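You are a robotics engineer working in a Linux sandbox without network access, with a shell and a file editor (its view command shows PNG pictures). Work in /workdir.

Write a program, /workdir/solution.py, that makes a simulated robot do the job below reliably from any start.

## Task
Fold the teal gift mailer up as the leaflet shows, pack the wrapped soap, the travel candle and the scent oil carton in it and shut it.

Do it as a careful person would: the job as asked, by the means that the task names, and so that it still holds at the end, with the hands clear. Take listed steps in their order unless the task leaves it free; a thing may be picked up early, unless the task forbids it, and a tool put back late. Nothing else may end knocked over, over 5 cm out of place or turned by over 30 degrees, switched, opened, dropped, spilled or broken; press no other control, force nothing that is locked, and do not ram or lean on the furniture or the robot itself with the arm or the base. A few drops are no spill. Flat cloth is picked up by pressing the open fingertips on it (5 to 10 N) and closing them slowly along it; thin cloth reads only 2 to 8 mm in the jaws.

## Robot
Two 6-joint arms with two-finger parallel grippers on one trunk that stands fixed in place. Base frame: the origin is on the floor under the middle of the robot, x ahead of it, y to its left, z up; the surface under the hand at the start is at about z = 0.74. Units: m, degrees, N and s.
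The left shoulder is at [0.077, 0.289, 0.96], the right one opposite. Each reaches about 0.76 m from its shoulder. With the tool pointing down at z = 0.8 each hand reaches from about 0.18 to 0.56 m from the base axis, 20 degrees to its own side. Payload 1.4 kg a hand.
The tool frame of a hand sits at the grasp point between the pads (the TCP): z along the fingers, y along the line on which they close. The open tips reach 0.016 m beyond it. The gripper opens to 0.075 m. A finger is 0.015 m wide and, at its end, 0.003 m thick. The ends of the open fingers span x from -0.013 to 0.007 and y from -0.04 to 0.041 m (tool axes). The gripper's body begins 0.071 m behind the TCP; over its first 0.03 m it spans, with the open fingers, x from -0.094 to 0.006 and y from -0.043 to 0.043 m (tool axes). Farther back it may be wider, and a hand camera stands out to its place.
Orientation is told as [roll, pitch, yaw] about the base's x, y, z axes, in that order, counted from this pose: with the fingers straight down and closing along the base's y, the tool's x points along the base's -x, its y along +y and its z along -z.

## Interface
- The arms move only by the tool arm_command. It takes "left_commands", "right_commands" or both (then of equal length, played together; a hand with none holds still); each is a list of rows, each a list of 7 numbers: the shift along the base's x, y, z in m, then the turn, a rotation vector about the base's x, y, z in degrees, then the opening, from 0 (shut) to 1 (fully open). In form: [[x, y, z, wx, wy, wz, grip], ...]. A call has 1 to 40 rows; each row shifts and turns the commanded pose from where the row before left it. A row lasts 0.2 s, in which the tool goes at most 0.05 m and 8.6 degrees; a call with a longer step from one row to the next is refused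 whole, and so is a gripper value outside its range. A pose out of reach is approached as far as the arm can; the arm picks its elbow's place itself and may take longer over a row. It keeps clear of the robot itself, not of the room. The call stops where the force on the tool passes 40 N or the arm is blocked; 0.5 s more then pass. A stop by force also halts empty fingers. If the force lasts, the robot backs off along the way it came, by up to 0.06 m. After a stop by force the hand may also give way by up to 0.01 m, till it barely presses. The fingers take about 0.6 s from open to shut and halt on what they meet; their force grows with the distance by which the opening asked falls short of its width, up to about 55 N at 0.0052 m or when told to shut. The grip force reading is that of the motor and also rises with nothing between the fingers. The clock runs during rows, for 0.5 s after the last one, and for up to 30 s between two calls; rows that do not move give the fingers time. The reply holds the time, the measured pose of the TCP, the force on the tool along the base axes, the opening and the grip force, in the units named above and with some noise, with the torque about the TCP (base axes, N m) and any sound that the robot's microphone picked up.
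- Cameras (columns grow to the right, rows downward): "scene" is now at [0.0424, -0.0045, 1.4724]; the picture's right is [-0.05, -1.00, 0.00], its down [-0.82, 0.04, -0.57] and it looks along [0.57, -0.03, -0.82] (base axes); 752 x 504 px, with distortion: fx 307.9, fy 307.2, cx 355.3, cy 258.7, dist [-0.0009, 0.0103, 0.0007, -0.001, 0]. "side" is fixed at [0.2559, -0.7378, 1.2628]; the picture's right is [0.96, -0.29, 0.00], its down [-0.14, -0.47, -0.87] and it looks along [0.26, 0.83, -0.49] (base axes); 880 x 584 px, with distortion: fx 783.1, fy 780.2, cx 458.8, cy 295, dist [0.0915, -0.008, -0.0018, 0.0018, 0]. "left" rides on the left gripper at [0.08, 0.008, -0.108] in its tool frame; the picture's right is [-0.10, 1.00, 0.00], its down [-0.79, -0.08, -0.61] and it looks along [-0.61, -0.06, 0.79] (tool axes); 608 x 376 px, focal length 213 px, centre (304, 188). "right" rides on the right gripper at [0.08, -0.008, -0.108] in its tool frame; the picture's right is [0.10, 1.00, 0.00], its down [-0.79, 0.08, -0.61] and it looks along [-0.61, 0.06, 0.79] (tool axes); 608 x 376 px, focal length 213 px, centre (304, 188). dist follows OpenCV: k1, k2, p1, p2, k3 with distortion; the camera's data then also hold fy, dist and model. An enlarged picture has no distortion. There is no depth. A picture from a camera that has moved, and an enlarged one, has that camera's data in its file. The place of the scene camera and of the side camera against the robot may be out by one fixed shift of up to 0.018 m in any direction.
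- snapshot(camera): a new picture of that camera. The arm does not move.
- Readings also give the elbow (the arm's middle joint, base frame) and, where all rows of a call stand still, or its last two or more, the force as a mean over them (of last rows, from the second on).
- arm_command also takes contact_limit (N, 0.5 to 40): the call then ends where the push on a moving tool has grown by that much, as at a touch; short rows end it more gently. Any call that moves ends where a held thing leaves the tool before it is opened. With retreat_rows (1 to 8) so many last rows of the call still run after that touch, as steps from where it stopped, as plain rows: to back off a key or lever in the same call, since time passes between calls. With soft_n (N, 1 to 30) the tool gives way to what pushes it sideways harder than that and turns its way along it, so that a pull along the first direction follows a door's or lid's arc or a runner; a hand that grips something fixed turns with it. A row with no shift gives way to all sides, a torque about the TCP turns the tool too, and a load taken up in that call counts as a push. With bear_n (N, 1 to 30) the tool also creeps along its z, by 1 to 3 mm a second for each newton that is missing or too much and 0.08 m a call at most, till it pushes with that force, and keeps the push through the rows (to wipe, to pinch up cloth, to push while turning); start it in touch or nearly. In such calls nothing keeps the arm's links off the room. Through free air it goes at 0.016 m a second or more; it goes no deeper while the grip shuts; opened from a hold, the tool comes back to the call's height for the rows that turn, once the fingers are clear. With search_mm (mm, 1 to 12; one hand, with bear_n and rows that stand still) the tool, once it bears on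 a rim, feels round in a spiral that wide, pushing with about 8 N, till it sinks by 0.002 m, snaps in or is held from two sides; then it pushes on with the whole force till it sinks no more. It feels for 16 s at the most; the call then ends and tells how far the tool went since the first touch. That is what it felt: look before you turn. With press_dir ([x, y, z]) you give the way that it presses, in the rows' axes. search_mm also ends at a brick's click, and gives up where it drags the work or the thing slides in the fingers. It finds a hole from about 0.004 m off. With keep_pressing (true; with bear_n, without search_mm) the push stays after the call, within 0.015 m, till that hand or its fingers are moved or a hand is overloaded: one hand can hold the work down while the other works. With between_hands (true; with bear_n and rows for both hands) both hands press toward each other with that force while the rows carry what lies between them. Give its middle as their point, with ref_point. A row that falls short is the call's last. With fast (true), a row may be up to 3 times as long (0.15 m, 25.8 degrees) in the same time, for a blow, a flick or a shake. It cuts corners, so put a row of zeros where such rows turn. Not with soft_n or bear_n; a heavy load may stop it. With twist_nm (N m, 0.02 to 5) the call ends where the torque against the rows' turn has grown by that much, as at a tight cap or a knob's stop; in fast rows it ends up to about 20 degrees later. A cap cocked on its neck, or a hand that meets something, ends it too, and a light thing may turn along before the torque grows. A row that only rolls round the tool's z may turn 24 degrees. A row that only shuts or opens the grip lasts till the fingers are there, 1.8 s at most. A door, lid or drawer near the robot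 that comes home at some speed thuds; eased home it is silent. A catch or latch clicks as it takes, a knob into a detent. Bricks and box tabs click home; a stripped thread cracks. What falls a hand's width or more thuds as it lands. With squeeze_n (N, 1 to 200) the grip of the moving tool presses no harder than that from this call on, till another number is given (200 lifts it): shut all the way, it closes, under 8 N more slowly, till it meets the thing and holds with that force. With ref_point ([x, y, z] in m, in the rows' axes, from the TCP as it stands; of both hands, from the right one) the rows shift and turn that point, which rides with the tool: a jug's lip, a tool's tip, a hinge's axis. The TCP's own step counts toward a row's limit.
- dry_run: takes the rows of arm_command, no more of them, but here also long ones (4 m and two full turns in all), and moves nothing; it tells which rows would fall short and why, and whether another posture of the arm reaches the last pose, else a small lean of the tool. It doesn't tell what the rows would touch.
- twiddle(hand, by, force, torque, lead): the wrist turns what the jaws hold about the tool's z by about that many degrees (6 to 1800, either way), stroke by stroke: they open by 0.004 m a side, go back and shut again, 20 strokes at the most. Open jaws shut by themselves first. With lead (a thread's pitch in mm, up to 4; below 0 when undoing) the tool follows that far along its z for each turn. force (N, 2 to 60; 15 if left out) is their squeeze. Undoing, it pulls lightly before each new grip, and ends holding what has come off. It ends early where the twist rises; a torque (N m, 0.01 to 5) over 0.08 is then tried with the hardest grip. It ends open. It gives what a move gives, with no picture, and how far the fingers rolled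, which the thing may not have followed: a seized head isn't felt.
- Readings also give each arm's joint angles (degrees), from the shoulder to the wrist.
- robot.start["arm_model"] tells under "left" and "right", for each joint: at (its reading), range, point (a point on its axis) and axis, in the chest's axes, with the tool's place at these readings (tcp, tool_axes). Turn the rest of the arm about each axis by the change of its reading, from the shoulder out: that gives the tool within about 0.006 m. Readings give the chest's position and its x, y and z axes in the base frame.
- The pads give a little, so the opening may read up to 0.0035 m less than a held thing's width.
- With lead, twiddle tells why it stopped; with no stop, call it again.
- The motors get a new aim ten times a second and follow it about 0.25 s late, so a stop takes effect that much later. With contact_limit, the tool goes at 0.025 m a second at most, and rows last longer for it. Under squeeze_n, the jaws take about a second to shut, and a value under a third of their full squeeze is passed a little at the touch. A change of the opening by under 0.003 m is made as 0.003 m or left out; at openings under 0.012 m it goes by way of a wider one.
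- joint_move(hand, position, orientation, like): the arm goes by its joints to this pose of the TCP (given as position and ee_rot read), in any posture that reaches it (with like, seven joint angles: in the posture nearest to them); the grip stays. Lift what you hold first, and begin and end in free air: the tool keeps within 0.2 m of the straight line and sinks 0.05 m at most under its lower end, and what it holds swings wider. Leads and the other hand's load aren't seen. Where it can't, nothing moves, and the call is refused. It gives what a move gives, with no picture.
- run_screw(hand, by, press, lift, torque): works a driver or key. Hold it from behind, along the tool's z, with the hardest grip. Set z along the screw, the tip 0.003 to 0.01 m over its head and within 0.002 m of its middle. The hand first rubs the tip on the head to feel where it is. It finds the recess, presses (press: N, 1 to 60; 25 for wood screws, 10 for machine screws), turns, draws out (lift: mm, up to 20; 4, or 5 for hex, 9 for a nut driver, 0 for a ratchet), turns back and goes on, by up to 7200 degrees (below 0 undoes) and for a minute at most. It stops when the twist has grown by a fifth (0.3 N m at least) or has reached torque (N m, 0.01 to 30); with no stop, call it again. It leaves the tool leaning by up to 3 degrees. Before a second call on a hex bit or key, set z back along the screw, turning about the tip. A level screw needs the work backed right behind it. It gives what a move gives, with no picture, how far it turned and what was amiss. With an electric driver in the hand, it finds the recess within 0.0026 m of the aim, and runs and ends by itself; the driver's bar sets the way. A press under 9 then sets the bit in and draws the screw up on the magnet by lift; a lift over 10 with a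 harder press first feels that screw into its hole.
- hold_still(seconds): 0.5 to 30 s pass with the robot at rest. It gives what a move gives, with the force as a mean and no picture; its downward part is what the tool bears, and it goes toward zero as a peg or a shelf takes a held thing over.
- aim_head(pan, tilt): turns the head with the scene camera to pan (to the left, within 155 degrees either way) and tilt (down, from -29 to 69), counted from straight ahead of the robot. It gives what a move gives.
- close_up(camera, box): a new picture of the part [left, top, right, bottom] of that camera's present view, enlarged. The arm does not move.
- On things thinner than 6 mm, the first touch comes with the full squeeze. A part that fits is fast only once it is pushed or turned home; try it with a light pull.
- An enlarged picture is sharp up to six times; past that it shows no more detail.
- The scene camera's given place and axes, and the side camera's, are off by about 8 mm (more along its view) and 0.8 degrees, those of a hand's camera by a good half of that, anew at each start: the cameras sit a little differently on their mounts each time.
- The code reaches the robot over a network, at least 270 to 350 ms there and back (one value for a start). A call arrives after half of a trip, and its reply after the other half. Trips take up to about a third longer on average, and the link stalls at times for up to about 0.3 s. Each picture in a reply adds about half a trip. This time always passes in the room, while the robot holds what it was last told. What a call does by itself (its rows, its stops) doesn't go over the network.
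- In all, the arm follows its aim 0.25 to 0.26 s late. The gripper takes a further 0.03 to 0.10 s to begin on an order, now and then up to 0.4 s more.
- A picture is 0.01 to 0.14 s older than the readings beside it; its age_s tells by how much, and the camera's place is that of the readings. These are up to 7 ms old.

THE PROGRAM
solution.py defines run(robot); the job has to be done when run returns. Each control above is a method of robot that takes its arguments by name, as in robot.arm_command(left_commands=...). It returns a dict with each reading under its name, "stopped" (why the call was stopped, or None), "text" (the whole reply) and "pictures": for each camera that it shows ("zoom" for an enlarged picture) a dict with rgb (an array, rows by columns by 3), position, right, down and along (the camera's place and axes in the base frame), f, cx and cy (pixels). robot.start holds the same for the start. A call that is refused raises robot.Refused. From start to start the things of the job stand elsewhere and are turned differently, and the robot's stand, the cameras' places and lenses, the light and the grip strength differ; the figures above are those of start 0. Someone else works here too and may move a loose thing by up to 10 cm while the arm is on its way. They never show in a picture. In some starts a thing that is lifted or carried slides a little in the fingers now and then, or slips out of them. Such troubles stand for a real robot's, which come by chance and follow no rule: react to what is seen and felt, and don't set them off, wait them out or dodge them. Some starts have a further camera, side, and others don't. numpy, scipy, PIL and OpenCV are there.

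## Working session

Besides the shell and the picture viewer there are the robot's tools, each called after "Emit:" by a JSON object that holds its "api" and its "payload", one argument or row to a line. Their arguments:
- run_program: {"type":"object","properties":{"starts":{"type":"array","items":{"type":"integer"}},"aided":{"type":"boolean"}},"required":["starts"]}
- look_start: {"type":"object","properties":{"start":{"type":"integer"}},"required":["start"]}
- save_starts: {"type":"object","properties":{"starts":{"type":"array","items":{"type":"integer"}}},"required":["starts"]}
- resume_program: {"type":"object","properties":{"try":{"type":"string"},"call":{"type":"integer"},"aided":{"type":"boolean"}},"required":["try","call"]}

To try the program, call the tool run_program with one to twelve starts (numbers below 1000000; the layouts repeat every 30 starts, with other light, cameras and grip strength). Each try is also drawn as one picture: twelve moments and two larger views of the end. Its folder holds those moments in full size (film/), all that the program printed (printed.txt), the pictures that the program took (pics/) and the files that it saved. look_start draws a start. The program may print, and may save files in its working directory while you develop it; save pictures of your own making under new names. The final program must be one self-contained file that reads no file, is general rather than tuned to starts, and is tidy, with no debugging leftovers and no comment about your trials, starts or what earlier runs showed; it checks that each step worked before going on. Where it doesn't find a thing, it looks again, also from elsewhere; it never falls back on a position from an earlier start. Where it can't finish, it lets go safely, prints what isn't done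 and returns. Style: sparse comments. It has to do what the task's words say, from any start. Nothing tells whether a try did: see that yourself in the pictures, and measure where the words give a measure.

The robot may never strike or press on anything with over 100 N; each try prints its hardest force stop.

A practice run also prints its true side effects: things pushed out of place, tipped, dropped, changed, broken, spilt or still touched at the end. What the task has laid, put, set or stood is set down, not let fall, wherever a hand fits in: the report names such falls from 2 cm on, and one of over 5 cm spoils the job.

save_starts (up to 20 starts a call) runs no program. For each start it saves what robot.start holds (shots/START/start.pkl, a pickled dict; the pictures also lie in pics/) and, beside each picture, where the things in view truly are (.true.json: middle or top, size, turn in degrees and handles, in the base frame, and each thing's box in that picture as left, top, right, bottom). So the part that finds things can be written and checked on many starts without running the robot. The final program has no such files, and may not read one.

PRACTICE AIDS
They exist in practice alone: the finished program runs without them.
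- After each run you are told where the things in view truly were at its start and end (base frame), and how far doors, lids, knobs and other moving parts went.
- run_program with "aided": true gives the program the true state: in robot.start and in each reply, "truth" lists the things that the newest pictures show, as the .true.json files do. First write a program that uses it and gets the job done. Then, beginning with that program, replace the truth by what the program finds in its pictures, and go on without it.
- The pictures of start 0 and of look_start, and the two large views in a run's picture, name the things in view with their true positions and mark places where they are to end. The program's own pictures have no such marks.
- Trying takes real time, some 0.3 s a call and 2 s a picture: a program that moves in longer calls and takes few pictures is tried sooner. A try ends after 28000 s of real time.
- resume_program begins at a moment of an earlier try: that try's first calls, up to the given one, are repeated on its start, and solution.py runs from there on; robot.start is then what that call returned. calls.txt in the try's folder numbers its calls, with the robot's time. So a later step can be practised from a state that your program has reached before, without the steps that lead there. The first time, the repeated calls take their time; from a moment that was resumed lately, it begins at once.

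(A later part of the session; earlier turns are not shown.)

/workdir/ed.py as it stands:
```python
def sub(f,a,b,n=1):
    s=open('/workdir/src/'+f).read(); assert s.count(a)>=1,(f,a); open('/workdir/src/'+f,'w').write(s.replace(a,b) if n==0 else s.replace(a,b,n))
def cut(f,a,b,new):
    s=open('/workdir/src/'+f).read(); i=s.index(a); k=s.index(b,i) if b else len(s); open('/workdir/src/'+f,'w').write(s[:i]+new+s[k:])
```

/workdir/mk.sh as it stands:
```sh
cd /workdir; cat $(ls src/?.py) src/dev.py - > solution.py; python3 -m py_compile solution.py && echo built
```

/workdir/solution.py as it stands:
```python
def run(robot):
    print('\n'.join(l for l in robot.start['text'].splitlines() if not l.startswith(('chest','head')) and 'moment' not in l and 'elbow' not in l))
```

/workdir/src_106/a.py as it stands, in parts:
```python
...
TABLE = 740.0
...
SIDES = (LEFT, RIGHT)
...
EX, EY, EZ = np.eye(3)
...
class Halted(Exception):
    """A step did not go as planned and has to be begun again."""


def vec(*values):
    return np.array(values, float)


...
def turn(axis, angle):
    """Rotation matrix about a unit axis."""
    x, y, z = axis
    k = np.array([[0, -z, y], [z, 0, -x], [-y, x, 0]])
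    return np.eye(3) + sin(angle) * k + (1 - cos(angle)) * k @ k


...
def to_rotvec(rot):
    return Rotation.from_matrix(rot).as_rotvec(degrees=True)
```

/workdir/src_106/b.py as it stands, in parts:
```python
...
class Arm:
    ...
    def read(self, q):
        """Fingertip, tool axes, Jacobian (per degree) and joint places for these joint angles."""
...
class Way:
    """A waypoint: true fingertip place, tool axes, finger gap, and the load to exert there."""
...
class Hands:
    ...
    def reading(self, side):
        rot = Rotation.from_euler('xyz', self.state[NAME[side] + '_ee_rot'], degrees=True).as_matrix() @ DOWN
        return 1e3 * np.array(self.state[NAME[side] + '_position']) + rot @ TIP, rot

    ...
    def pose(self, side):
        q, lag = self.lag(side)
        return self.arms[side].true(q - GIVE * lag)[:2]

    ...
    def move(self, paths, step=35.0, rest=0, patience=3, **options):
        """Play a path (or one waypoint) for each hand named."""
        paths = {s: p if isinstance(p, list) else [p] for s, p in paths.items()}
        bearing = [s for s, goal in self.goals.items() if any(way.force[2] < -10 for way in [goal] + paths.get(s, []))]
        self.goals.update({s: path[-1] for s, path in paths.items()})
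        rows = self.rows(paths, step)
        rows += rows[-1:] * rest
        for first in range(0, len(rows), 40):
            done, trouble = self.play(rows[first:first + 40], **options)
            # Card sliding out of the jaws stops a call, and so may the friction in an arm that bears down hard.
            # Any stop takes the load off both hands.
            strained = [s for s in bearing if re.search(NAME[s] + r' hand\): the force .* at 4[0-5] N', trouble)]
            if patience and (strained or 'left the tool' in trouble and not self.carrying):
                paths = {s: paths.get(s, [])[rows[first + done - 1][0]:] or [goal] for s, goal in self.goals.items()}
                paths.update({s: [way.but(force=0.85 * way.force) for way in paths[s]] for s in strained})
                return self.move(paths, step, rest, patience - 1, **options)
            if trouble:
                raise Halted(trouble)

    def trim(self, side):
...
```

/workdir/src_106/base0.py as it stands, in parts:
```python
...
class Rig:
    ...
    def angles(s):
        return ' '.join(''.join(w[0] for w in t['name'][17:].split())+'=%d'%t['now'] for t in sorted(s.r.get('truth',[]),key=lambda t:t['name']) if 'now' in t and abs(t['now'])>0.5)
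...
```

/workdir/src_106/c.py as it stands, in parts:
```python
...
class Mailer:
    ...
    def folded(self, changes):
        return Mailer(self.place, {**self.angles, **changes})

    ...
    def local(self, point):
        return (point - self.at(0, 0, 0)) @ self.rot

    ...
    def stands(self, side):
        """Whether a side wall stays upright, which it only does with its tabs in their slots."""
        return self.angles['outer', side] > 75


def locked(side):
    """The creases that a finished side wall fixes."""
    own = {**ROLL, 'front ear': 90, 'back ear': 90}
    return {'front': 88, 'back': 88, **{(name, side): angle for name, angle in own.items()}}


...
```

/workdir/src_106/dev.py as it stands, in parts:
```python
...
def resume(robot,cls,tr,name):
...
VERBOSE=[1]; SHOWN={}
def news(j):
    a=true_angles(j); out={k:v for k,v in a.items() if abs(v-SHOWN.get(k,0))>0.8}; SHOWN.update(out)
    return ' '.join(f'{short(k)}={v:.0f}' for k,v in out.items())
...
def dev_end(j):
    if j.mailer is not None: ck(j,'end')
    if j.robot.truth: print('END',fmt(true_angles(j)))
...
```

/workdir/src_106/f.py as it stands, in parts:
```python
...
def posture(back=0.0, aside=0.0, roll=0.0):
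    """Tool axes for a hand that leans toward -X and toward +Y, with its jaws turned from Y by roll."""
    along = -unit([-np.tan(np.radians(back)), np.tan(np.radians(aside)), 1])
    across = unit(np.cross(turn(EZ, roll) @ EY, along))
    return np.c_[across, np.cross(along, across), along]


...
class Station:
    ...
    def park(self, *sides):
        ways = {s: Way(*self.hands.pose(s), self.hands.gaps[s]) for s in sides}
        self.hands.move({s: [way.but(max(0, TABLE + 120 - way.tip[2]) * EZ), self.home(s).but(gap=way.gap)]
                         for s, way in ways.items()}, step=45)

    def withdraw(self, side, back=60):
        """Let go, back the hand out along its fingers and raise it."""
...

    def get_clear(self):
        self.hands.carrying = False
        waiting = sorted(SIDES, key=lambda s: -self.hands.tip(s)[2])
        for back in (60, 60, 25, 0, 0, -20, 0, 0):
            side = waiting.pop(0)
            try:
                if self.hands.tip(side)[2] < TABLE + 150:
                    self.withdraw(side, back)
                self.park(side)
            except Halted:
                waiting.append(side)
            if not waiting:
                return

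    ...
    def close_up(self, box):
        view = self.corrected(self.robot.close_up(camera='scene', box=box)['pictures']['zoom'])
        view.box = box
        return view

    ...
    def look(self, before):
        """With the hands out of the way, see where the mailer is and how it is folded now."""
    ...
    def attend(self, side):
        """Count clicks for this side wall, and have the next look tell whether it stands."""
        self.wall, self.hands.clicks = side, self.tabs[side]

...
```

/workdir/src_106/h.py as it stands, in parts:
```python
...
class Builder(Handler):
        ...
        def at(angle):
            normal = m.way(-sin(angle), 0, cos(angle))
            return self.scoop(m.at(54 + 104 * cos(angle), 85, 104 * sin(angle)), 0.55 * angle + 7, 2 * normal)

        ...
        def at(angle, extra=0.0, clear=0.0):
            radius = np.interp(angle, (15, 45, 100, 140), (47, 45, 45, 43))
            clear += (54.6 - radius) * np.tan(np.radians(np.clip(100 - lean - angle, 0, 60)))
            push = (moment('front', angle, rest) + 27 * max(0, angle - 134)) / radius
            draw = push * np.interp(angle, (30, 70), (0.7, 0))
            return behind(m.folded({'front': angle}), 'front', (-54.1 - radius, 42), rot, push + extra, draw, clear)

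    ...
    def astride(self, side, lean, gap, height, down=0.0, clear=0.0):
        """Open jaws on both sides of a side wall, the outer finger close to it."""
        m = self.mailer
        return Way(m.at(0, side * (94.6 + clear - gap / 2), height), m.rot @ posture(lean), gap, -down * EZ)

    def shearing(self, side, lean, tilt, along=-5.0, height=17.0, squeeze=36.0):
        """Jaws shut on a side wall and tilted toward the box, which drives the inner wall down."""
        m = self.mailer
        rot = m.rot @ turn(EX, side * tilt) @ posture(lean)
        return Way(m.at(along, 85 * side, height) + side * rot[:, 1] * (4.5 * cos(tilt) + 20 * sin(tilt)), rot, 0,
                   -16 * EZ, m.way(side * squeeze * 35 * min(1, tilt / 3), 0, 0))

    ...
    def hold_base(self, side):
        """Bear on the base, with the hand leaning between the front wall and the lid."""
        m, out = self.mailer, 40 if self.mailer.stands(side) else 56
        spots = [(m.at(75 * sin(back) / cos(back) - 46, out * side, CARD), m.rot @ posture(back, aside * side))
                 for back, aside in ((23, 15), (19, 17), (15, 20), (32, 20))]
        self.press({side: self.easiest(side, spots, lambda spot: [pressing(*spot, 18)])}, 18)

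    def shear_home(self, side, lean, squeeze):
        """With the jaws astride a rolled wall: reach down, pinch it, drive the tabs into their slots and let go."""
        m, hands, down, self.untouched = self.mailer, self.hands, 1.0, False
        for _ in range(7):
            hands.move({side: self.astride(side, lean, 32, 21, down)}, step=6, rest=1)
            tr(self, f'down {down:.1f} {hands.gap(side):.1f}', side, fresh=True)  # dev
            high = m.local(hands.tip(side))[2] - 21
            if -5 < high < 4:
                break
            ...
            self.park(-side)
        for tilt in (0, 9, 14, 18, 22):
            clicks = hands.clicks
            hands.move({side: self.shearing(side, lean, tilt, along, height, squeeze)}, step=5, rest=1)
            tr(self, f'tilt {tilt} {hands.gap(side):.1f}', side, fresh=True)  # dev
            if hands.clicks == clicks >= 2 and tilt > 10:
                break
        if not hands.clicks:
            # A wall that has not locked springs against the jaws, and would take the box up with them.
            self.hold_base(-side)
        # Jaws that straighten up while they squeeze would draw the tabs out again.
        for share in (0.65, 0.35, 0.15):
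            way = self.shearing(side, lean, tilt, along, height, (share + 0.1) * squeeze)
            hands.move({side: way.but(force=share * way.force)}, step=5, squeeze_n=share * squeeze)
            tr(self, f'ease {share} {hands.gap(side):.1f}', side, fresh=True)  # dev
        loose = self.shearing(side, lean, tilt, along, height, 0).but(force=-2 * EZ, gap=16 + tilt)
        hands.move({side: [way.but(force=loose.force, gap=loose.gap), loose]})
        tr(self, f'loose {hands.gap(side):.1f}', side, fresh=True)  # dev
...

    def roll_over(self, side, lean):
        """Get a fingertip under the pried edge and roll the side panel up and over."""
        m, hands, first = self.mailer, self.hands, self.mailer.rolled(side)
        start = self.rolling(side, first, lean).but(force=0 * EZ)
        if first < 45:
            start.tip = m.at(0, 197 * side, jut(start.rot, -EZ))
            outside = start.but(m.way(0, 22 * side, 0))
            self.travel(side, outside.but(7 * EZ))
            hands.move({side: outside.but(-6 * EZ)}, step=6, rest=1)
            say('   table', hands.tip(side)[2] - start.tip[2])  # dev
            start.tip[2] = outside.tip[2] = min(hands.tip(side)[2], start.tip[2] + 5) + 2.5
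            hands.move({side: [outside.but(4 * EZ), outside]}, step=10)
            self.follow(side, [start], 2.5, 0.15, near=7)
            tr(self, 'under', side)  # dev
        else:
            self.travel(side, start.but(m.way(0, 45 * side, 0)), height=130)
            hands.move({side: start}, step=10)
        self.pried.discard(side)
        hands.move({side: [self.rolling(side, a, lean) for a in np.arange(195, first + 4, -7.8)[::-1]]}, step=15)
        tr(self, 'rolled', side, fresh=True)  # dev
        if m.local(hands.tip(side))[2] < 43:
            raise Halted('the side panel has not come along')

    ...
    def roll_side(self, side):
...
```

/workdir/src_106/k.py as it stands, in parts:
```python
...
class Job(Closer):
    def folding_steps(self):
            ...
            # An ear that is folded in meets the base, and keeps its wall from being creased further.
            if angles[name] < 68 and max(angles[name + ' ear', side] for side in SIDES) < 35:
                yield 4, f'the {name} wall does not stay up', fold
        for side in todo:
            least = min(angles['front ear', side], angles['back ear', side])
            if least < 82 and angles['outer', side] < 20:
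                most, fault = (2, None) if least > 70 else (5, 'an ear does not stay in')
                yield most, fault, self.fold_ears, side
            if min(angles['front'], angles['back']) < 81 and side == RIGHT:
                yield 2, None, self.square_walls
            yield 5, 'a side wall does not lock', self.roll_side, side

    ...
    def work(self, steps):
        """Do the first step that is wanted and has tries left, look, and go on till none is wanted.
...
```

```bash
cd /workdir && python3 - <<'E'
from ed import *
sub('a.py','''    """A step did not go as planned and has to be begun again."""
''','''    """A step did not go as planned and has to be begun again."""


class Crowded(Halted):
    """A move was cut short because the arms would have met."""
''')
sub('b.py','''                raise Halted(trouble)
''','''                raise (Crowded if 'other arm' in trouble else Halted)(trouble)
''')
sub('f.py','''    def get_clear(self):
        self.hands.carrying = False
        waiting = sorted(SIDES, key=lambda s: -self.hands.tip(s)[2])
        for back in (60, 60, 25, 0, 0, -20, 0, 0):
            side = waiting.pop(0)
            try:
                if self.hands.tip(side)[2] < TABLE + 150:
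                    self.withdraw(side, back)
                self.park(side)
            except Halted:
                waiting.append(side)
''','''    def lean_away(self, side):
        """Tilt a hand about its fingertip, away from the other arm."""
        tip, rot = self.hands.pose(side)
        self.hands.move({side: Way(tip, turn(EX, -12 * side) @ rot, self.hands.gaps[side])}, step=15)

    def get_clear(self):
        self.hands.carrying = crowded = False
        waiting = sorted(SIDES, key=lambda s: -self.hands.tip(s)[2])
        for back in (60, 60, 25, 0, 0, -20, 0, 0):
            side = waiting.pop(0)
            try:
                if crowded:
                    self.lean_away(side)
                if self.hands.tip(side)[2] < TABLE + 150:
                    self.withdraw(side, back)
                self.park(side)
            except Halted as trouble:
                crowded = isinstance(trouble, Crowded)
                waiting.append(side)
''')
E
grep -n "hold_base" src/*.py
```

```text
src/h.py:200:    def hold_base(self, side):
src/h.py:234:            self.hold_base(-side)
src/h.py:304:        self.hold_base(-side)
```

```bash
cd /workdir && python3 - <<'E'
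from ed import *
sub('h.py','''    def hold_base(self, side):''','''    def hold_base(self, side, wider=0):''')
sub('h.py','''        spots = [(m.at(75 * sin(back) / cos(back) - 46, out * side, CARD), m.rot @ posture(back, aside * side))
''','''        spots = [(m.at(75 * sin(back) / cos(back) - 46, out * side, CARD),
                  m.rot @ posture(back, (aside + wider) * side))
''')
sub('h.py','''take the box up with them.
            self.hold_base(-side)''','''take the box up with them.
            self.hold_base(-side, 0 if m.stands(-side) else 15)''')
sub('k.py','''            if min(angles['front'], angles['back']) < 81 and side == RIGHT:''','''            if min(angles['front'], angles['back']) < 81 and angles['outer', RIGHT] < 20:''')
E
sh mk.sh </dev/null
```

```text
built
```

Emit:
{"api": "run_program", "payload": {
  "starts": [259],
  "aided": true
}}

```text
start 259: the program ran to its end; ended at 1152 s after 547 calls; force stops 0; side effects: none; picture: runs/109_start259/film.png
truly, at the start (base frame, m): teal gift mailer middle [0.44, 0.225, 0.741], turned -78.0 degrees; wrapped soap middle [0.534, -0.101, 0.759], turned 95.0 degrees; teal gift mailer inside top [0.443, 0.226, 0.743], turned -78.0 degrees; travel candle middle [0.444, -0.1, 0.761], turned 92.0 degrees; scent oil carton middle [0.359, -0.109, 0.761], turned 87.0 degrees; teal gift mailer front wall middle [0.36, 0.207, 0.741], turned to 0.0 degrees (shut 90.0, open 0.0); gift goods board middle [0.444, -0.104, 0.744], turned 92.0 degrees; teal gift mailer left front ear middle [0.337, 0.318, 0.741], turned to -0.0 degrees (shut 90.0, open 0.0); teal gift mailer right front ear middle [0.386, 0.097, 0.741], turned to -0.0 degrees (shut 90.0, open 0.0); teal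 gift mailer left outer wall middle [0.413, 0.343, 0.741], turned to -0.0 degrees (shut 90.0, open 0.0); teal gift mailer left wall top middle [0.407, 0.373, 0.741], turned to 0.0 degrees (shut 90.0, open 0.0); teal gift mailer right outer wall middle [0.466, 0.107, 0.741], turned to -0.0 degrees (shut 90.0, open 0.0); teal gift mailer right inner wall middle [0.479, 0.047, 0.741], turned to 0.0 degrees (shut 90.0, open 0.0); teal gift mailer back wall middle [0.519, 0.243, 0.741], turned to -0.0 degrees (shut 90.0, open 0.0); teal gift mailer left inner wall middle [0.4, 0.403, 0.741], turned to 0.0 degrees (shut 90.0, open 0.0); teal gift mailer right wall top middle [0.472, 0.077, 0.741], turned to 0.0 degrees (shut 90.0, open 0.0)
truly, at the end (base frame, m): teal gift mailer middle [0.42, 0.089, 0.741], turned -89.0 degrees; wrapped soap middle [0.421, 0.042, 0.753], turned 4.0 degrees; teal gift mailer inside top [0.424, 0.089, 0.743], turned -89.0 degrees; travel candle middle [0.436, 0.1, 0.755], turned 65.0 degrees; scent oil carton middle [0.423, 0.141, 0.755], turned 4.0 degrees; teal gift mailer left wall top middle [0.417, 0.179, 0.796], turned to 91.8 degrees (shut 90.0, open 0.0); teal gift mailer left front ear middle [0.387, 0.178, 0.768], turned to 89.5 degrees (shut 90.0, open 0.0); teal gift mailer left outer wall middle [0.417, 0.182, 0.769], turned to 89.5 degrees (shut 90.0, open 0.0); teal gift mailer left inner wall middle [0.417, 0.175, 0.769], turned to 87.4 degrees (shut 90.0, open 0.0); teal gift mailer left lid wing middle [0.418, 0.17, 0.774], turned to 92.1 degrees (shut 90.0, open 0.0); teal gift mailer left back ear middle [0.447, 0.18, 0.767], turned to 89.5 degrees (shut 90.0, open 0.0); teal gift mailer front wall middle [0.365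, 0.087, 0.769], turned to 89.1 degrees (shut 90.0, open 0.0); teal gift mailer tuck flap middle [0.368, 0.087, 0.768], turned to 88.4 degrees (shut 90.0, open 0.0); teal gift mailer lid middle [0.42, 0.089, 0.794], turned to 91.2 degrees (shut 90.0, open 0.0); gift goods board middle [0.444, -0.104, 0.744], turned 92.0 degrees; teal gift mailer back wall middle [0.473, 0.09, 0.769], turned to 91.3 degrees (shut 90.0, open 0.0)
truly, parts that move: teal gift mailer front wall turns from 90 (shut) to 0 (open) degrees: 0 at the start, 0 to 151.6 on the way, 89.1 at the end; teal gift mailer left front ear turns from 90 (shut) to 0 (open) degrees: -0 at the start, -43.4 to 153.4 on the way, 89.5 at the end; teal gift mailer right front ear turns from 90 (shut) to 0 (open) degrees: -0 at the start, -43.4 to 168.8 on the way, 89.5 at the end; teal gift mailer left outer wall turns from 90 (shut) to 0 (open) degrees: -0 at the start, -0.1 to 90.5 on the way, 89.5 at the end; teal gift mailer left wall top turns from 90 (shut) to 0 (open) degrees: 0 at the start, 0 to 98.3 on the way, 91.8 at the end; teal gift mailer right outer wall turns from 90 (shut) to 0 (open) degrees: -0 at the start, -0.1 to 90.5 on the way, 89.5 at the end; teal gift mailer right inner wall turns from 90 (shut) to 0 (open) degrees: 0 at the start, 0 to 110.7 on the way, 90.4 at the end; teal gift mailer back wall turns from 90 (shut) to 0 (open) degrees: -0 at the start, -0 to 148.7 on the way, 91.3 at the end
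all 399 t=890
  landed -1.8 l:[-11.  86.  64.] F[ 1.7 -1.7 -3.5] | Lou=90 |  
  bearing l:[-12.  86.  62.] F[ -0.1   0.2 -22. ] | Lto=94 Lin=87 |  
  astride 2.4 r:[ 59. -26. 174.] F[ 0.5  0.6 -0.5] l:[-12.  86.  61.] F[ -0.2   0.2 -21.9] | lid=-0 | [422.  93.   3.] 
  tuck 2.4 r:[116. -28. 135.] F[ 2.2  0.4 -1.4] | back=85 lid=-36 tuck=123 | [422.  93.   3.] 
  eased r:[ 80. -26. 165.] F[-1.1 -0.6  0.6] | back=89 lid=-17 tuck=67 | [422.  93.   3.] 
  look 416 [404.5 101.2   2.6] 0.81/331 lid=-16 tuck=65 | off [-17.5   8.2  -0.4] Lto 80!=93 Lin 100!=86
== fold_wing-1 call 416 t=928
  peak r:[ 75. -51. 105.] F[ 2.5  1.5 -2. ] l:[-13.  88.  39.] F[  0.1   0.3 -14.2] | lid=-24 tuck=66 Lou=90 Rwi=172 | [421.  92.   3.] 
  look 448 [404.   99.9   2.5] 0.74/318 Rwi=90 | off [-17.    7.9  -0.5] Lto 80!=92 Lin 100!=87
== fold_wing1 call 448 t=983
  peak l:[ 75.  52. 105.] F[ 3.5 -2.3 -2.1] r:[-19. -87.  41.] F[ -0.3  -0.6 -14.1] | lid=-26 Lto=92 Lin=87 Lwi=172 Rin=90 Rwi=92 | [422.  90.   2.] 
  look 479 [403.3  98.6   2.7] 0.74/319 Lwi=91 | off [-16.7   8.6  -0.3] Lto 80!=92 Lin 100!=87
== crease_lid1 call 479 t=1037
  landed -0.6 r:[-11. -89.  59.] F[ 0.6  0.9 -1.6] | lid=-16 Lwi=92 Rto=89 |  
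  bearing r:[-12. -87.  59.] F[ -1.   -1.4 -20.1] |  |  
  look 500 [403.3  96.6   1.5] 0.64/239 lid=36 | off [-16.7   8.6  -0.5] lid 36!=32 Lto 80!=92 Lin 100!=87
  lid 33.4 67.0
== tuck_in1 call 504 t=1087
  landed 0.1 r:[-12. -89.  61.] F[ 0.6  0.9 -1.9] | back=91 lid=32 |  
  bearing r:[-12. -87.  61.] F[ -1.   -1.5 -20.6] |  |  
  stage 3.9 l:[-20. -20. 102.] F[ 2.3 -0.5 -1.8] | lid=49 tuck=119 | [420.  88.   2.] 
   hidden 0.0
  stage 5.4 l:[-22. -22.  86.] F[-0.2  0.3 -1.9] | lid=59 tuck=126 | [420.  88.   2.] 
   hidden 0.0
  stage 3.7 l:[-24. -22.  73.] F[-0.5  0.3 -2.2] | lid=68 tuck=120 | [420.  88.   2.] 
   hidden 0.0
  over l:[-26. -23.  79.] F[-3.6  1.7 -0.7] r:[-13. -87.  61.] F[ -1.   -1.5 -20.7] | lid=70 tuck=113 | [420.  88.   2.] 
  over l:[-36. -20.  77.] F[-1.7  0.9 -1.5] | lid=82 tuck=97 | [420.  89.   1.] 
  pressed 2.4 l:[-36. -22.  66.] F[ -1.1  -0.1 -17. ] r:[ -37. -120.  103.] F[-0.7 -1.2  1.1] | lid=91 tuck=88 | [420.  89.   1.] 
  look 543 [402.3  97.    1.3] 0.57/169 lid=90 tuck=88 | off [-17.7   8.    0.3] back 88!=91 Lto 80!=92 Lin 100!=87
  lid 86.5 92
The mailer is folded, packed and shut.
== end call 547 t=1152
END front=89 back=91 lid=91 tuck=88 Lfrea=90 Lbaea=90 Lou=90 Lto=92 Lin=87 Lwi=92 Rfrea=90 Rbaea=90 Rou=90 Rto=89 Rin=90 Rwi=92
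```

```bash
cd /workdir && ls runs/109_start259/*.pkl | grep ck_ | tr '\n' ' '; sed -n '/== roll_side-1/,/== .*ears/p' runs/109_start259/printed.txt | cut -c1-170 | head -30; sh mk.sh <<'E'
def run(robot):
    j=resume(robot,Job,'109_start259','roll_side-1'); h=j.hands; h.state.update({k:v for k,v in robot.start.items() if k!='pictures'}); h.goals={}
    print([ (k,v) for k,v in robot.start.items() if 'reach' in k or k=='stopped'])
    h.told={s:h.reading(s) for s in SIDES}; h.gaps={LEFT:0,RIGHT:0}; h.trims={s:0 for s in SIDES}
    m=j.mailer; m.place=vec(389.7,193.7,10.5); before=m.folded({})
    a=h.arms[LEFT]; w=Way(*h.pose(LEFT),0,-18*EZ); h.told[LEFT]=a.read(a.aim(w)[1])[:2]
    a=h.arms[RIGHT]; w=j.shearing(RIGHT,27,22,squeeze=0.45*36); w=Way(*h.pose(RIGHT),0,0.35*w.force,w.moment); h.told[RIGHT]=a.read(a.aim(w)[1])[:2]
    m.angles.update(locked(RIGHT)); j.attend(RIGHT); j.untouched=False
    j.get_clear(); print('clear',h.tip(LEFT),h.tip(RIGHT))
    for s in SIDES: h.told[s]=h.reading(s); h.trims[s]=1
    j.look(before)
    VERBOSE[0]=0
    j.work(j.folding_steps); dev_end(j)
E
```

```text
runs/109_start259/ck_crease_lid1.pkl runs/109_start259/ck_end.pkl runs/109_start259/ck_fold_back1.pkl runs/109_start259/ck_fold_ears-1.pkl runs/109_start259/ck_fold_ears1.pkl runs/109_start259/ck_fold_ears2.pkl runs/109_start259/ck_fold_front1.pkl runs/109_start259/ck_fold_tuck1.pkl runs/109_start259/ck_fold_wing-1.pkl runs/109_start259/ck_fold_wing1.pkl runs/109_start259/ck_packscentoil1.pkl runs/109_start259/ck_packscentoil2.pkl runs/109_start259/ck_packtravelca1.pkl runs/109_start259/ck_packwrappeds1.pkl runs/109_start259/ck_pry_front1.pkl runs/109_start259/ck_pry_front2.pkl runs/109_start259/ck_pry_side-1.pkl runs/109_start259/ck_pry_side-2.pkl runs/109_start259/ck_pry_side1.pkl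 runs/109_start259/ck_raise_back1.pkl runs/109_start259/ck_roll_side-1.pkl runs/109_start259/ck_roll_side-2.pkl runs/109_start259/ck_roll_side1.pkl runs/109_start259/ck_seat_side-1.pkl runs/109_start259/ck_slide1.pkl runs/109_start259/ck_square_walls1.pkl runs/109_start259/ck_tuck_in1.pkl == roll_side-1 call 158 t=392
   table 6.6
  under r:[   2. -206.    9.] F[-0.3  5.2 -1.3] | front=83 back=86 Rbaea=84 |  
  rolled r:[ -16. -100.   37.] F[-0.1 -0.4 -0.5] | Rin=14 | [406. 185.  11.] 
   HALTED the side panel has not come along
  look 176 [388.5 193.4  11.1] 0.90/384  | off [-17.5   8.4   0.1] 
== pry_side-2 call 176 t=433
  pinched 57.1 r:[ -16. -179.   -2.] F[ -1.5  -3.3 -24.7] | lid=1 |  
  rocked 54.7 r:[ -14. -171.   23.] F[ -0.5  -3.1 -19.4] | Rfrea=102 Rto=3 Rin=49 |  
  look 184 [388.2 190.1  10.8] 0.91/388 Rto=8 Rin=14 | off [-17.8   9.1  -0.2] 
== roll_side-2 call 184 t=458
   table 7.8
  under r:[  -2. -201.    8.] F[ 0.1  0.9 -0.8] | front=82 Rfrea=90 Rto=1 Rin=21 |  
  rolled r:[ -3. -87.  54.] F[-0.2 -1.1 -3.3] | back=84 Rbaea=90 Rou=90 Rto=65 Rin=53 | [406. 181.  11.] 
  bent r:[ -1. -81.  47.] F[ 0.2 -0.8 -2.4] | Rfrea=89 Rou=88 Rto=76 Rin=48 | [406. 181.  11.] 
  down 1.0 30.3 r:[  2. -78.  28.] F[ 0.2 -0.  -2.6] | front=83 Rfrea=91 Rto=86 Rin=62 | [406. 181.  11.] 
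  down 2.9 30.4 r:[  1. -78.  22.] F[-0.8 -0.6 -2.4] | Rfrea=90 Rto=89 | [406. 181.  11.] 
  pinched 8.7 r:[  1. -89.  20.] F[-0.9 -0.5 -0.2] | Rou=90 Rto=69 Rin=111 | [406. 181.  11.] 
  tilt 0 8.7 r:[ -0. -86.  22.] F[ -0.2  -0.7 -16.3] | front=82 | [403. 182.  11.] 
  tilt 9 11.4 r:[ -2. -85.  22.] F[ -0.6  -6.5 -13.5] | Rto=78 Rin=102 | [404. 182.  11.] 
  ! 210 arm_command None ['heard: click, click']
  tilt 14 14.5 r:[ -2. -87.  21.] F[ -0.3  -6.2 -12.9] | Rto=81 Rin=100 | [404. 182.  11.] 
  tilt 18 16.8 r:[ -2. -88.  22.] F[ -0.8  -6.5 -12. ] | front=83 Rto=82 Rin=99 | [404. 182.  11.] 
  ease 0.65 17.5 r:[ -2. -90.  21.] F[-0.3 -4.8 -7.1] |  | [404. 182.  12.] 
  ease 0.35 17.9 r:[ -1. -90.  20.] F[-0.6 -3.5 -2.7] |  | [404. 182.  12.] 
  ease 0.15 19.0 r:[ -0. -91.  20.] F[-1.1 -2.4 -0.2] | front=86 back=86 | [404. 182.  12.] 
  loose 34.0 r:[ -4. -96.  13.] F[-0.5 -0.4  0.7] | front=88 back=88 | [404. 181.  12.] 
  look 224 [387.1 190.5  11.7] 0.83/322 front=86 Rbaea=90 Rou=89 Rto=77 Rin=111 | off [-16.9   9.5  -0.3] Lto 4!=0 Lwi 7!=11 Rto 77!=81
== slide1 call 224 t=528
   route [387.1 190.5  11.7] [412. 100.   2.] 5
built
```

Emit:
{"api": "resume_program", "payload": {
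  "try": "106_start259",
  "call": 208,
  "aided": true
}}

```text
start 259: the program crashed; ended at 827 s after 116 calls; force stops 0; side effects: none; picture: runs/110_start259/film.png
truly, at the start (base frame, m): teal gift mailer middle [0.44, 0.225, 0.741], turned -78.0 degrees; wrapped soap middle [0.534, -0.101, 0.759], turned 95.0 degrees; teal gift mailer inside top [0.443, 0.226, 0.743], turned -78.0 degrees; travel candle middle [0.444, -0.1, 0.761], turned 92.0 degrees; scent oil carton middle [0.359, -0.109, 0.761], turned 87.0 degrees; teal gift mailer front wall middle [0.36, 0.207, 0.741], turned to 0.0 degrees (shut 90.0, open 0.0); gift goods board middle [0.444, -0.104, 0.744], turned 92.0 degrees; teal gift mailer left front ear middle [0.337, 0.318, 0.741], turned to -0.0 degrees (shut 90.0, open 0.0); teal gift mailer right front ear middle [0.386, 0.097, 0.741], turned to -0.0 degrees (shut 90.0, open 0.0); teal gift mailer left outer wall middle [0.413, 0.343, 0.741], turned to -0.0 degrees (shut 90.0, open 0.0); teal gift mailer left wall top middle [0.407, 0.373, 0.741], turned to 0.0 degrees (shut 90.0, open 0.0); teal gift mailer right outer wall middle [0.466, 0.107, 0.741], turned to -0.0 degrees (shut 90.0, open 0.0); teal gift mailer right inner wall middle [0.479, 0.047, 0.741], turned to 0.0 degrees (shut 90.0, open 0.0); teal gift mailer back wall middle [0.519, 0.243, 0.741], turned to -0.0 degrees (shut 90.0, open 0.0); teal gift mailer left inner wall middle [0.4, 0.403, 0.741], turned to 0.0 degrees (shut 90.0, open 0.0); teal gift mailer right wall top middle [0.472, 0.077, 0.741], turned to 0.0 degrees (shut 90.0, open 0.0)
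truly, at the end (base frame, m): teal gift mailer middle [0.375, 0.163, 0.741], turned -77.0 degrees; wrapped soap middle [0.534, -0.101, 0.759], turned 95.0 degrees; teal gift mailer inside top [0.378, 0.164, 0.743], turned -77.0 degrees; travel candle middle [0.444, -0.099, 0.761], turned 92.0 degrees; scent oil carton middle [0.359, -0.109, 0.761], turned 87.0 degrees; teal gift mailer left inner wall middle [0.332, 0.339, 0.748], turned to 13.7 degrees (shut 90.0, open 0.0); teal gift mailer left lid wing middle [0.415, 0.277, 0.849], turned to 10.8 degrees (shut 90.0, open 0.0); teal gift mailer left wall top middle [0.339, 0.31, 0.742], turned to 0.4 degrees (shut 90.0, open 0.0); teal gift mailer left front ear middle [0.284, 0.256, 0.766], turned to -21.3 degrees (shut 90.0, open 0.0); teal gift mailer left outer wall middle [0.346, 0.28, 0.742], turned to 0.0 degrees (shut 90.0, open 0.0); teal gift mailer left back ear middle [0.409, 0.287, 0.767], turned to -11.1 degrees (shut 90.0, open 0.0); teal gift mailer tuck flap middle [0.452, 0.181, 0.923], turned to -0.0 degrees (shut 90.0, open 0.0); teal gift mailer lid middle [0.442, 0.179, 0.848], turned to 0.3 degrees (shut 90.0, open 0.0); teal gift mailer front wall middle [0.318, 0.149, 0.768], turned to 81.3 degrees (shut 90.0, open 0.0); teal gift mailer back wall middle [0.431, 0.176, 0.769], turned to 81.8 degrees (shut 90.0, open 0.0); gift goods board middle [0.444, -0.104, 0.744], turned 92.0 degrees
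truly, parts that move: teal gift mailer front wall turns from 90 (shut) to 0 (open) degrees: 0 at the start, 0 to 82.6 on the way, 81.3 at the end; teal gift mailer left front ear turns from 90 (shut) to 0 (open) degrees: -0 at the start, -21.4 to -0 on the way, -21.3 at the end; teal gift mailer right front ear turns from 90 (shut) to 0 (open) degrees: -0 at the start, -0 to 90.1 on the way, 85.1 at the end; teal gift mailer left outer wall turns from 90 (shut) to 0 (open) degrees: -0 at the start, -0 to 0.9 on the way, 0 at the end; teal gift mailer left wall top turns from 90 (shut) to 0 (open) degrees: 0 at the start, 0 to 0.5 on the way, 0.4 at the end; teal gift mailer right outer wall turns from 90 (shut) to 0 (open) degrees: -0 at the start, -0 to 90.5 on the way, 89.5 at the end; teal gift mailer right inner wall turns from 90 (shut) to 0 (open) degrees: 0 at the start, 0 to 120.5 on the way, 75.1 at the end; teal gift mailer back wall turns from 90 (shut) to 0 (open) degrees: -0 at the start, -0 to 83.6 on the way, 81.8 at the end
[('stopped', None), ('right hand out of reach, approached as far as the arm can', 'row 2 (row 2: the arm would meet the other arm; short by 0.004 m and 1.0 degrees)')]
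  ! 159 arm_command None ['right hand out of reach, approached as far as the arm can: row 1 (row 1: the arm would meet the other arm; short by 0.014 m and 3.0 degrees)']
clear [252.6 460.  917.6] [ 243.6 -441.2  907.4]
  look 167 [378.2 167.1  10.6] 0.88/370 front=81 back=81 Lfrea=-20 Lbaea=-11 Lin=12 Lwi=9 Rfrea=76 Rbaea=47 Rou=50 Rto=46 Rin=71 | off [-17.8   9.1  -0.4] 
== roll_side-1 call 167 t=551
  look 192 [373. 168.  11.] 0.86/368 lid=3 Rfrea=80 Rbaea=50 | off [-17.   9.  -0.] 
== roll_side-2 call 192 t=615
  look 217 [367.4 168.6  11.8] 0.86/364 Rfrea=88 | off [-17.6   8.6  -0.2] 
== roll_side-3 call 217 t=680
  look 242 [362.4 170.1  12.5] 0.86/364 Rfrea=82 Rbaea=46 | off [-17.6   9.1  -0.5] 
== roll_side-4 call 242 t=745
   posture (array([324.9, 219.1, 742.5]), array([[-0.9, -0.1,  0.3],
       [-0.2,  0.9, -0.3],
       [-0.3, -0.3, -0.9]])) -0.4
   posture (array([324.9, 219.1, 742.5]), array([[-0.9, -0. ,  0.3],
       [-0.2,  0.8, -0.5],
       [-0.3, -0.5, -0.8]])) -0.2
  look 267 [356.7 171.8  13.3] 0.85/361 Lwi=11 Rfrea=87 Rbaea=40 | off [-17.3   8.8   0.3] 
== roll_side-5 call 267 t=809
   posture (array([318.6, 220.3, 742.5]), array([[-0.9, -0.1,  0.3],
       [-0.2,  0.9, -0.3],
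       [-0.3, -0.3, -0.9]])) -3.6
  ! 270 arm_command None ["left hand out of reach, approached as far as the arm can: row 11 (row 11: the arm would meet the robot's body; short by 0.007 m and 1.0 degrees)"]
   HALTED row 11 (row 11: the arm would meet the robot's body; short by 0.007 m and 1.0 degrees)
  look 274 [357.  171.6  13.4] 0.85/360 Rfrea=82 Rbaea=82 | off [-18.    8.6   0.4] 
Traceback (most recent call last):
  File "solution.py", line 2264, in run
    j.work(j.folding_steps); dev_end(j)
    ~~~~~~^^^^^^^^^^^^^^^^^
  File "solution.py", line 2070, in work
    raise GiveUp(fault)
<run_path>.GiveUp: a side wall does not lock
```

```bash
cd /workdir && sed -n 206,220p runs/110_start259/calls.txt; sh mk.sh <<'E'
def run(robot):
    j=resume(robot,Job,'110_start259','roll_side-1')
    j.look(j.mailer)
    import builtins
    global tr
    tr0=tr
    def tr(j,tag,*s,fresh=False):
        tr0(j,tag,*s,fresh=fresh)
        if tag.startswith(('pinched','tilt 22','tilt 9')):
            j.robot.close_up(camera='side',box=[380,150,620,310]); print(news(j), j.hands.state['right_joint angles'], j.hands.state['right_finger_force'], to_rotvec(j.mailer.rot.T@j.hands.pose(RIGHT)[1]@posture(27).T))
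    j.roll_side(RIGHT)
E
```

```text
206 530.5 s arm_command
207 532.1 s arm_command
208 533.8 s arm_command
209 534.8 s arm_command
210 536.9 s arm_command
211 539.3 s arm_command
212 541.5 s arm_command
213 543.5 s arm_command
214 544.5 s arm_command
215 547.1 s arm_command
216 550.6 s arm_command
217 550.9 s close_up
218 557.5 s arm_command
219 557.8 s close_up
220 561.2 s arm_command
built
```

Emit:
{"api": "resume_program", "payload": {
  "try": "110_start259",
  "call": 217,
  "aided": true
}}

```text
start 259: the program ran to its end; ended at 621 s after 39 calls; force stops 0; side effects: gift mailer is still touched; picture: runs/111_start259/film.png
truly, at the start (base frame, m): teal gift mailer middle [0.44, 0.225, 0.741], turned -78.0 degrees; wrapped soap middle [0.534, -0.101, 0.759], turned 95.0 degrees; teal gift mailer inside top [0.443, 0.226, 0.743], turned -78.0 degrees; travel candle middle [0.444, -0.1, 0.761], turned 92.0 degrees; scent oil carton middle [0.359, -0.109, 0.761], turned 87.0 degrees; teal gift mailer front wall middle [0.36, 0.207, 0.741], turned to 0.0 degrees (shut 90.0, open 0.0); gift goods board middle [0.444, -0.104, 0.744], turned 92.0 degrees; teal gift mailer left front ear middle [0.337, 0.318, 0.741], turned to -0.0 degrees (shut 90.0, open 0.0); teal gift mailer right front ear middle [0.386, 0.097, 0.741], turned to -0.0 degrees (shut 90.0, open 0.0); teal gift mailer left outer wall middle [0.413, 0.343, 0.741], turned to -0.0 degrees (shut 90.0, open 0.0); teal gift mailer left wall top middle [0.407, 0.373, 0.741], turned to 0.0 degrees (shut 90.0, open 0.0); teal gift mailer right outer wall middle [0.466, 0.107, 0.741], turned to -0.0 degrees (shut 90.0, open 0.0); teal gift mailer right inner wall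 middle [0.479, 0.047, 0.741], turned to 0.0 degrees (shut 90.0, open 0.0); teal gift mailer back wall middle [0.519, 0.243, 0.741], turned to -0.0 degrees (shut 90.0, open 0.0); teal gift mailer left inner wall middle [0.4, 0.403, 0.741], turned to 0.0 degrees (shut 90.0, open 0.0); teal gift mailer right wall top middle [0.472, 0.077, 0.741], turned to 0.0 degrees (shut 90.0, open 0.0)
truly, at the end (base frame, m): teal gift mailer middle [0.393, 0.157, 0.741], turned -79.0 degrees; wrapped soap middle [0.534, -0.101, 0.759], turned 95.0 degrees; teal gift mailer inside top [0.397, 0.158, 0.743], turned -79.0 degrees; travel candle middle [0.444, -0.099, 0.761], turned 92.0 degrees; scent oil carton middle [0.359, -0.109, 0.761], turned 87.0 degrees; teal gift mailer left front ear middle [0.306, 0.254, 0.766], turned to -21.4 degrees (shut 90.0, open 0.0); teal gift mailer left outer wall middle [0.37, 0.276, 0.742], turned to 0.0 degrees (shut 90.0, open 0.0); teal gift mailer front wall middle [0.336, 0.146, 0.768], turned to 81.4 degrees (shut 90.0, open 0.0); teal gift mailer right inner wall middle [0.413, 0.059, 0.797], turned to 75.3 degrees (shut 90.0, open 0.0); teal gift mailer right lid wing middle [0.48, 0.07, 0.849], turned to 0.0 degrees (shut 90.0, open 0.0); teal gift mailer left wall top middle [0.364, 0.306, 0.742], turned to 0.4 degrees (shut 90.0, open 0.0); teal gift mailer right wall top middle [0.418, 0.033, 0.788], turned to 41.3 degrees (shut 90.0, open 0.0); teal gift mailer left back ear middle [0.432, 0.28, 0.767], turned to -11.1 degrees (shut 90.0, open 0.0); teal gift mailer right front ear middle [0.377, 0.06, 0.771], turned to 85.2 degrees (shut 90.0, open 0.0); teal gift mailer back wall middle [0.45, 0.168, 0.769], turned to 82.4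 degrees (shut 90.0, open 0.0); teal gift mailer right back ear middle [0.445, 0.073, 0.771], turned to 83.3 degrees (shut 90.0, open 0.0)
truly, parts that move: teal gift mailer front wall turns from 90 (shut) to 0 (open) degrees: 0 at the start, 0 to 82.6 on the way, 81.4 at the end; teal gift mailer left front ear turns from 90 (shut) to 0 (open) degrees: -0 at the start, -21.4 to -0 on the way, -21.4 at the end; teal gift mailer right front ear turns from 90 (shut) to 0 (open) degrees: -0 at the start, -0 to 90 on the way, 85.2 at the end; teal gift mailer left outer wall turns from 90 (shut) to 0 (open) degrees: -0 at the start, -0 to 0.9 on the way, 0 at the end; teal gift mailer left wall top turns from 90 (shut) to 0 (open) degrees: 0 at the start, 0 to 0.5 on the way, 0.4 at the end; teal gift mailer right outer wall turns from 90 (shut) to 0 (open) degrees: -0 at the start, -0 to 90.5 on the way, 89.6 at the end; teal gift mailer right inner wall turns from 90 (shut) to 0 (open) degrees: 0 at the start, 0 to 119.1 on the way, 75.3 at the end; teal gift mailer back wall turns from 90 (shut) to 0 (open) degrees: -0 at the start, -0 to 83.6 on the way, 82.4 at the end
  look 168 [378.2 167.1  10.6] 0.87/366 front=81 back=81 Lfrea=-20 Lbaea=-12 Lin=13 Lwi=9 Rfrea=76 Rbaea=48 Rou=50 Rto=47 Rin=71 | off [-17.8   9.1  -0.4] 
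  bent r:[ -8. -77.  37.] F[-0.4  0.7 -1.4] | front=81 back=82 Lfrea=-21 Lbaea=-11 Lin=14 Lwi=11 Rfrea=88 Rbaea=88 Rou=85 Rto=47 Rin=87 | [396. 158.  11.] 
  down 1.0 33.2 r:[ -3. -81.  21.] F[ 0.2 -0.2 -1. ] | Rou=88 Rto=53 Rin=100 | [396. 158.  11.] 
  pinched 8.5 r:[ -2. -90.  15.] F[-0.8 -0.6  1. ] | Rfrea=90 Rbaea=90 Rou=90 Rto=60 Rin=119 | [396. 158.  11.] 
 [50.9, 49.2, 0.0, 83.2, 24.0, 107.2, 37.5] 33.0 [0.1 0.3 0.1]
  tilt 0 8.5 r:[ -5. -88.  16.] F[  0.3  -0.3 -16.7] |  | [393. 157.  11.] 
  tilt 9 11.6 r:[ -5. -89.  17.] F[ -0.3  -6.2 -13.3] | Rto=66 Rin=114 | [393. 157.  11.] 
 [53.0, 54.2, 0.0, 74.0, 35.1, 112.2, 38.3] 31.0 [-6.6  1.4 -0.3]
  tilt 14 15.1 r:[ -7. -89.  16.] F[ -0.1  -6.2 -12.7] | Rto=68 Rin=112 | [393. 157.  11.] 
  tilt 18 18.0 r:[ -7. -90.  16.] F[ -0.2  -6.1 -12. ] | front=82 Rto=70 Rin=110 | [393. 157.  11.] 
  tilt 22 21.4 r:[ -8. -92.  16.] F[ -0.   -5.7 -11.6] | Rto=71 Rin=109 | [393. 157.  11.] 
 [55.9, 64.7, 0.0, 55.0, 53.2, 121.0, 39.7] 30.2 [-19.3   2.3  -0.3]
  ease 0.65 21.8 r:[ -7. -93.  16.] F[ 0.1 -4.4 -6.4] |  | [393. 157.  11.] 
  ease 0.35 22.4 r:[ -7. -94.  15.] F[ 0.4 -2.6 -2.7] |  | [393. 157.  11.] 
  ease 0.15 23.3 r:[ -5. -95.  16.] F[ 0.1 -1.6  0.1] |  | [393. 157.  11.] 
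  loose 38.2 r:[ -7. -97.  14.] F[ 0.1 -0.2 -0.3] | Rou=90 Rto=65 | [393. 157.  11.]
```

```bash
cd /workdir && python3 - <<'E'
from ed import *
cut('h.py','    def shear_home(','    def roll_over(','''    def shear(self, side, lean, squeeze, spare):
        """Pinch a side wall, tilt the jaws and ease them off. Till a tab clicks, take so many spare strokes."""
        m, hands = self.mailer, self.hands
        hands.move({side: self.astride(side, lean, 9, 21, 1).but(gap=0)}, squeeze_n=squeeze, rest=5)
        along, _, height = m.local(hands.tip(side))
        tr(self, f'pinched {hands.gap(side):.1f}', side, fresh=True)  # dev
        if not 6 < hands.gap(side) < 14:
            raise Halted('the side wall is not in the jaws')
        m.angles.update(locked(side))
        if hands.tip(-side)[2] < TABLE + 50:
            self.park(-side)
        for tilt in (0, 9, 14, 18, 22):
            clicks = hands.clicks
            hands.move({side: self.shearing(side, lean, tilt, along, height, squeeze)}, step=5, rest=1)
            tr(self, f'tilt {tilt} {hands.gap(side):.1f}', side, fresh=True)  # dev
            if hands.clicks == clicks >= 2 and tilt > 10:
                break
        if not hands.clicks and not spare:
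            # A wall that has not locked springs against the jaws, and would take the box up with them.
            self.hold_base(-side, 0 if m.stands(-side) else 15)
        # Jaws that straighten up while they squeeze would draw the tabs out again.
        for share in (0.65, 0.35, 0.15):
            way = self.shearing(side, lean, tilt, along, height, (share + 0.1) * squeeze)
            hands.move({side: way.but(force=share * way.force)}, step=5, squeeze_n=share * squeeze)
            tr(self, f'ease {share} {hands.gap(side):.1f}', side, fresh=True)  # dev
        loose = [self.shearing(side, lean, t, along, height, 0).but(force=-2 * EZ, gap=16 + t)
                 for t in np.linspace(tilt, 0, 4)]
        hands.move({side: [way.but(force=loose[0].force, gap=loose[0].gap), loose[0]]})
        tr(self, f'loose {hands.gap(side):.1f}', side, fresh=True)  # dev
        if spare and not hands.clicks:
            hands.move({side: loose[1:]}, step=5)
            tr(self, f'upright {hands.gap(side):.1f}', side, fresh=True)  # dev
            self.shear(side, lean, 55, spare - 1)

    def shear_home(self, side, lean, squeeze):
        """With the jaws astride a rolled wall: reach down, drive the tabs into their slots and let go."""
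        m, hands, down, self.untouched = self.mailer, self.hands, 1.0, False
        for _ in range(7):
            hands.move({side: self.astride(side, lean, 32, 21, down)}, step=6, rest=1)
            tr(self, f'down {down:.1f} {hands.gap(side):.1f}', side, fresh=True)  # dev
            high = m.local(hands.tip(side))[2] - 21
            if -5 < high < 4:
                break
            down = down + min(0.25 * high, 2) if high > 0 else min(down, 1) + 0.15 * high
        hands.move({side: [self.astride(side, lean, gap, 21, 1) for gap in (28, 24, 20, 16)]}, step=6)
        self.shear(side, lean, squeeze, 3)
        hands.move({side: [self.astride(side, lean, *step) for step in (
            (36, 30, 0, 6), (44, 60, 0, 12), (60, 125, 0, 15))]}, step=12, squeeze_n=200)

''')
E
sh mk.sh <<'E'
def run(robot):
    j=resume(robot,Job,'110_start259','roll_side-1')
    j.look(j.mailer)
    j.roll_side(RIGHT); j.park(*SIDES); j.look(j.mailer); dev_end(j)
E
```

```text
built
```

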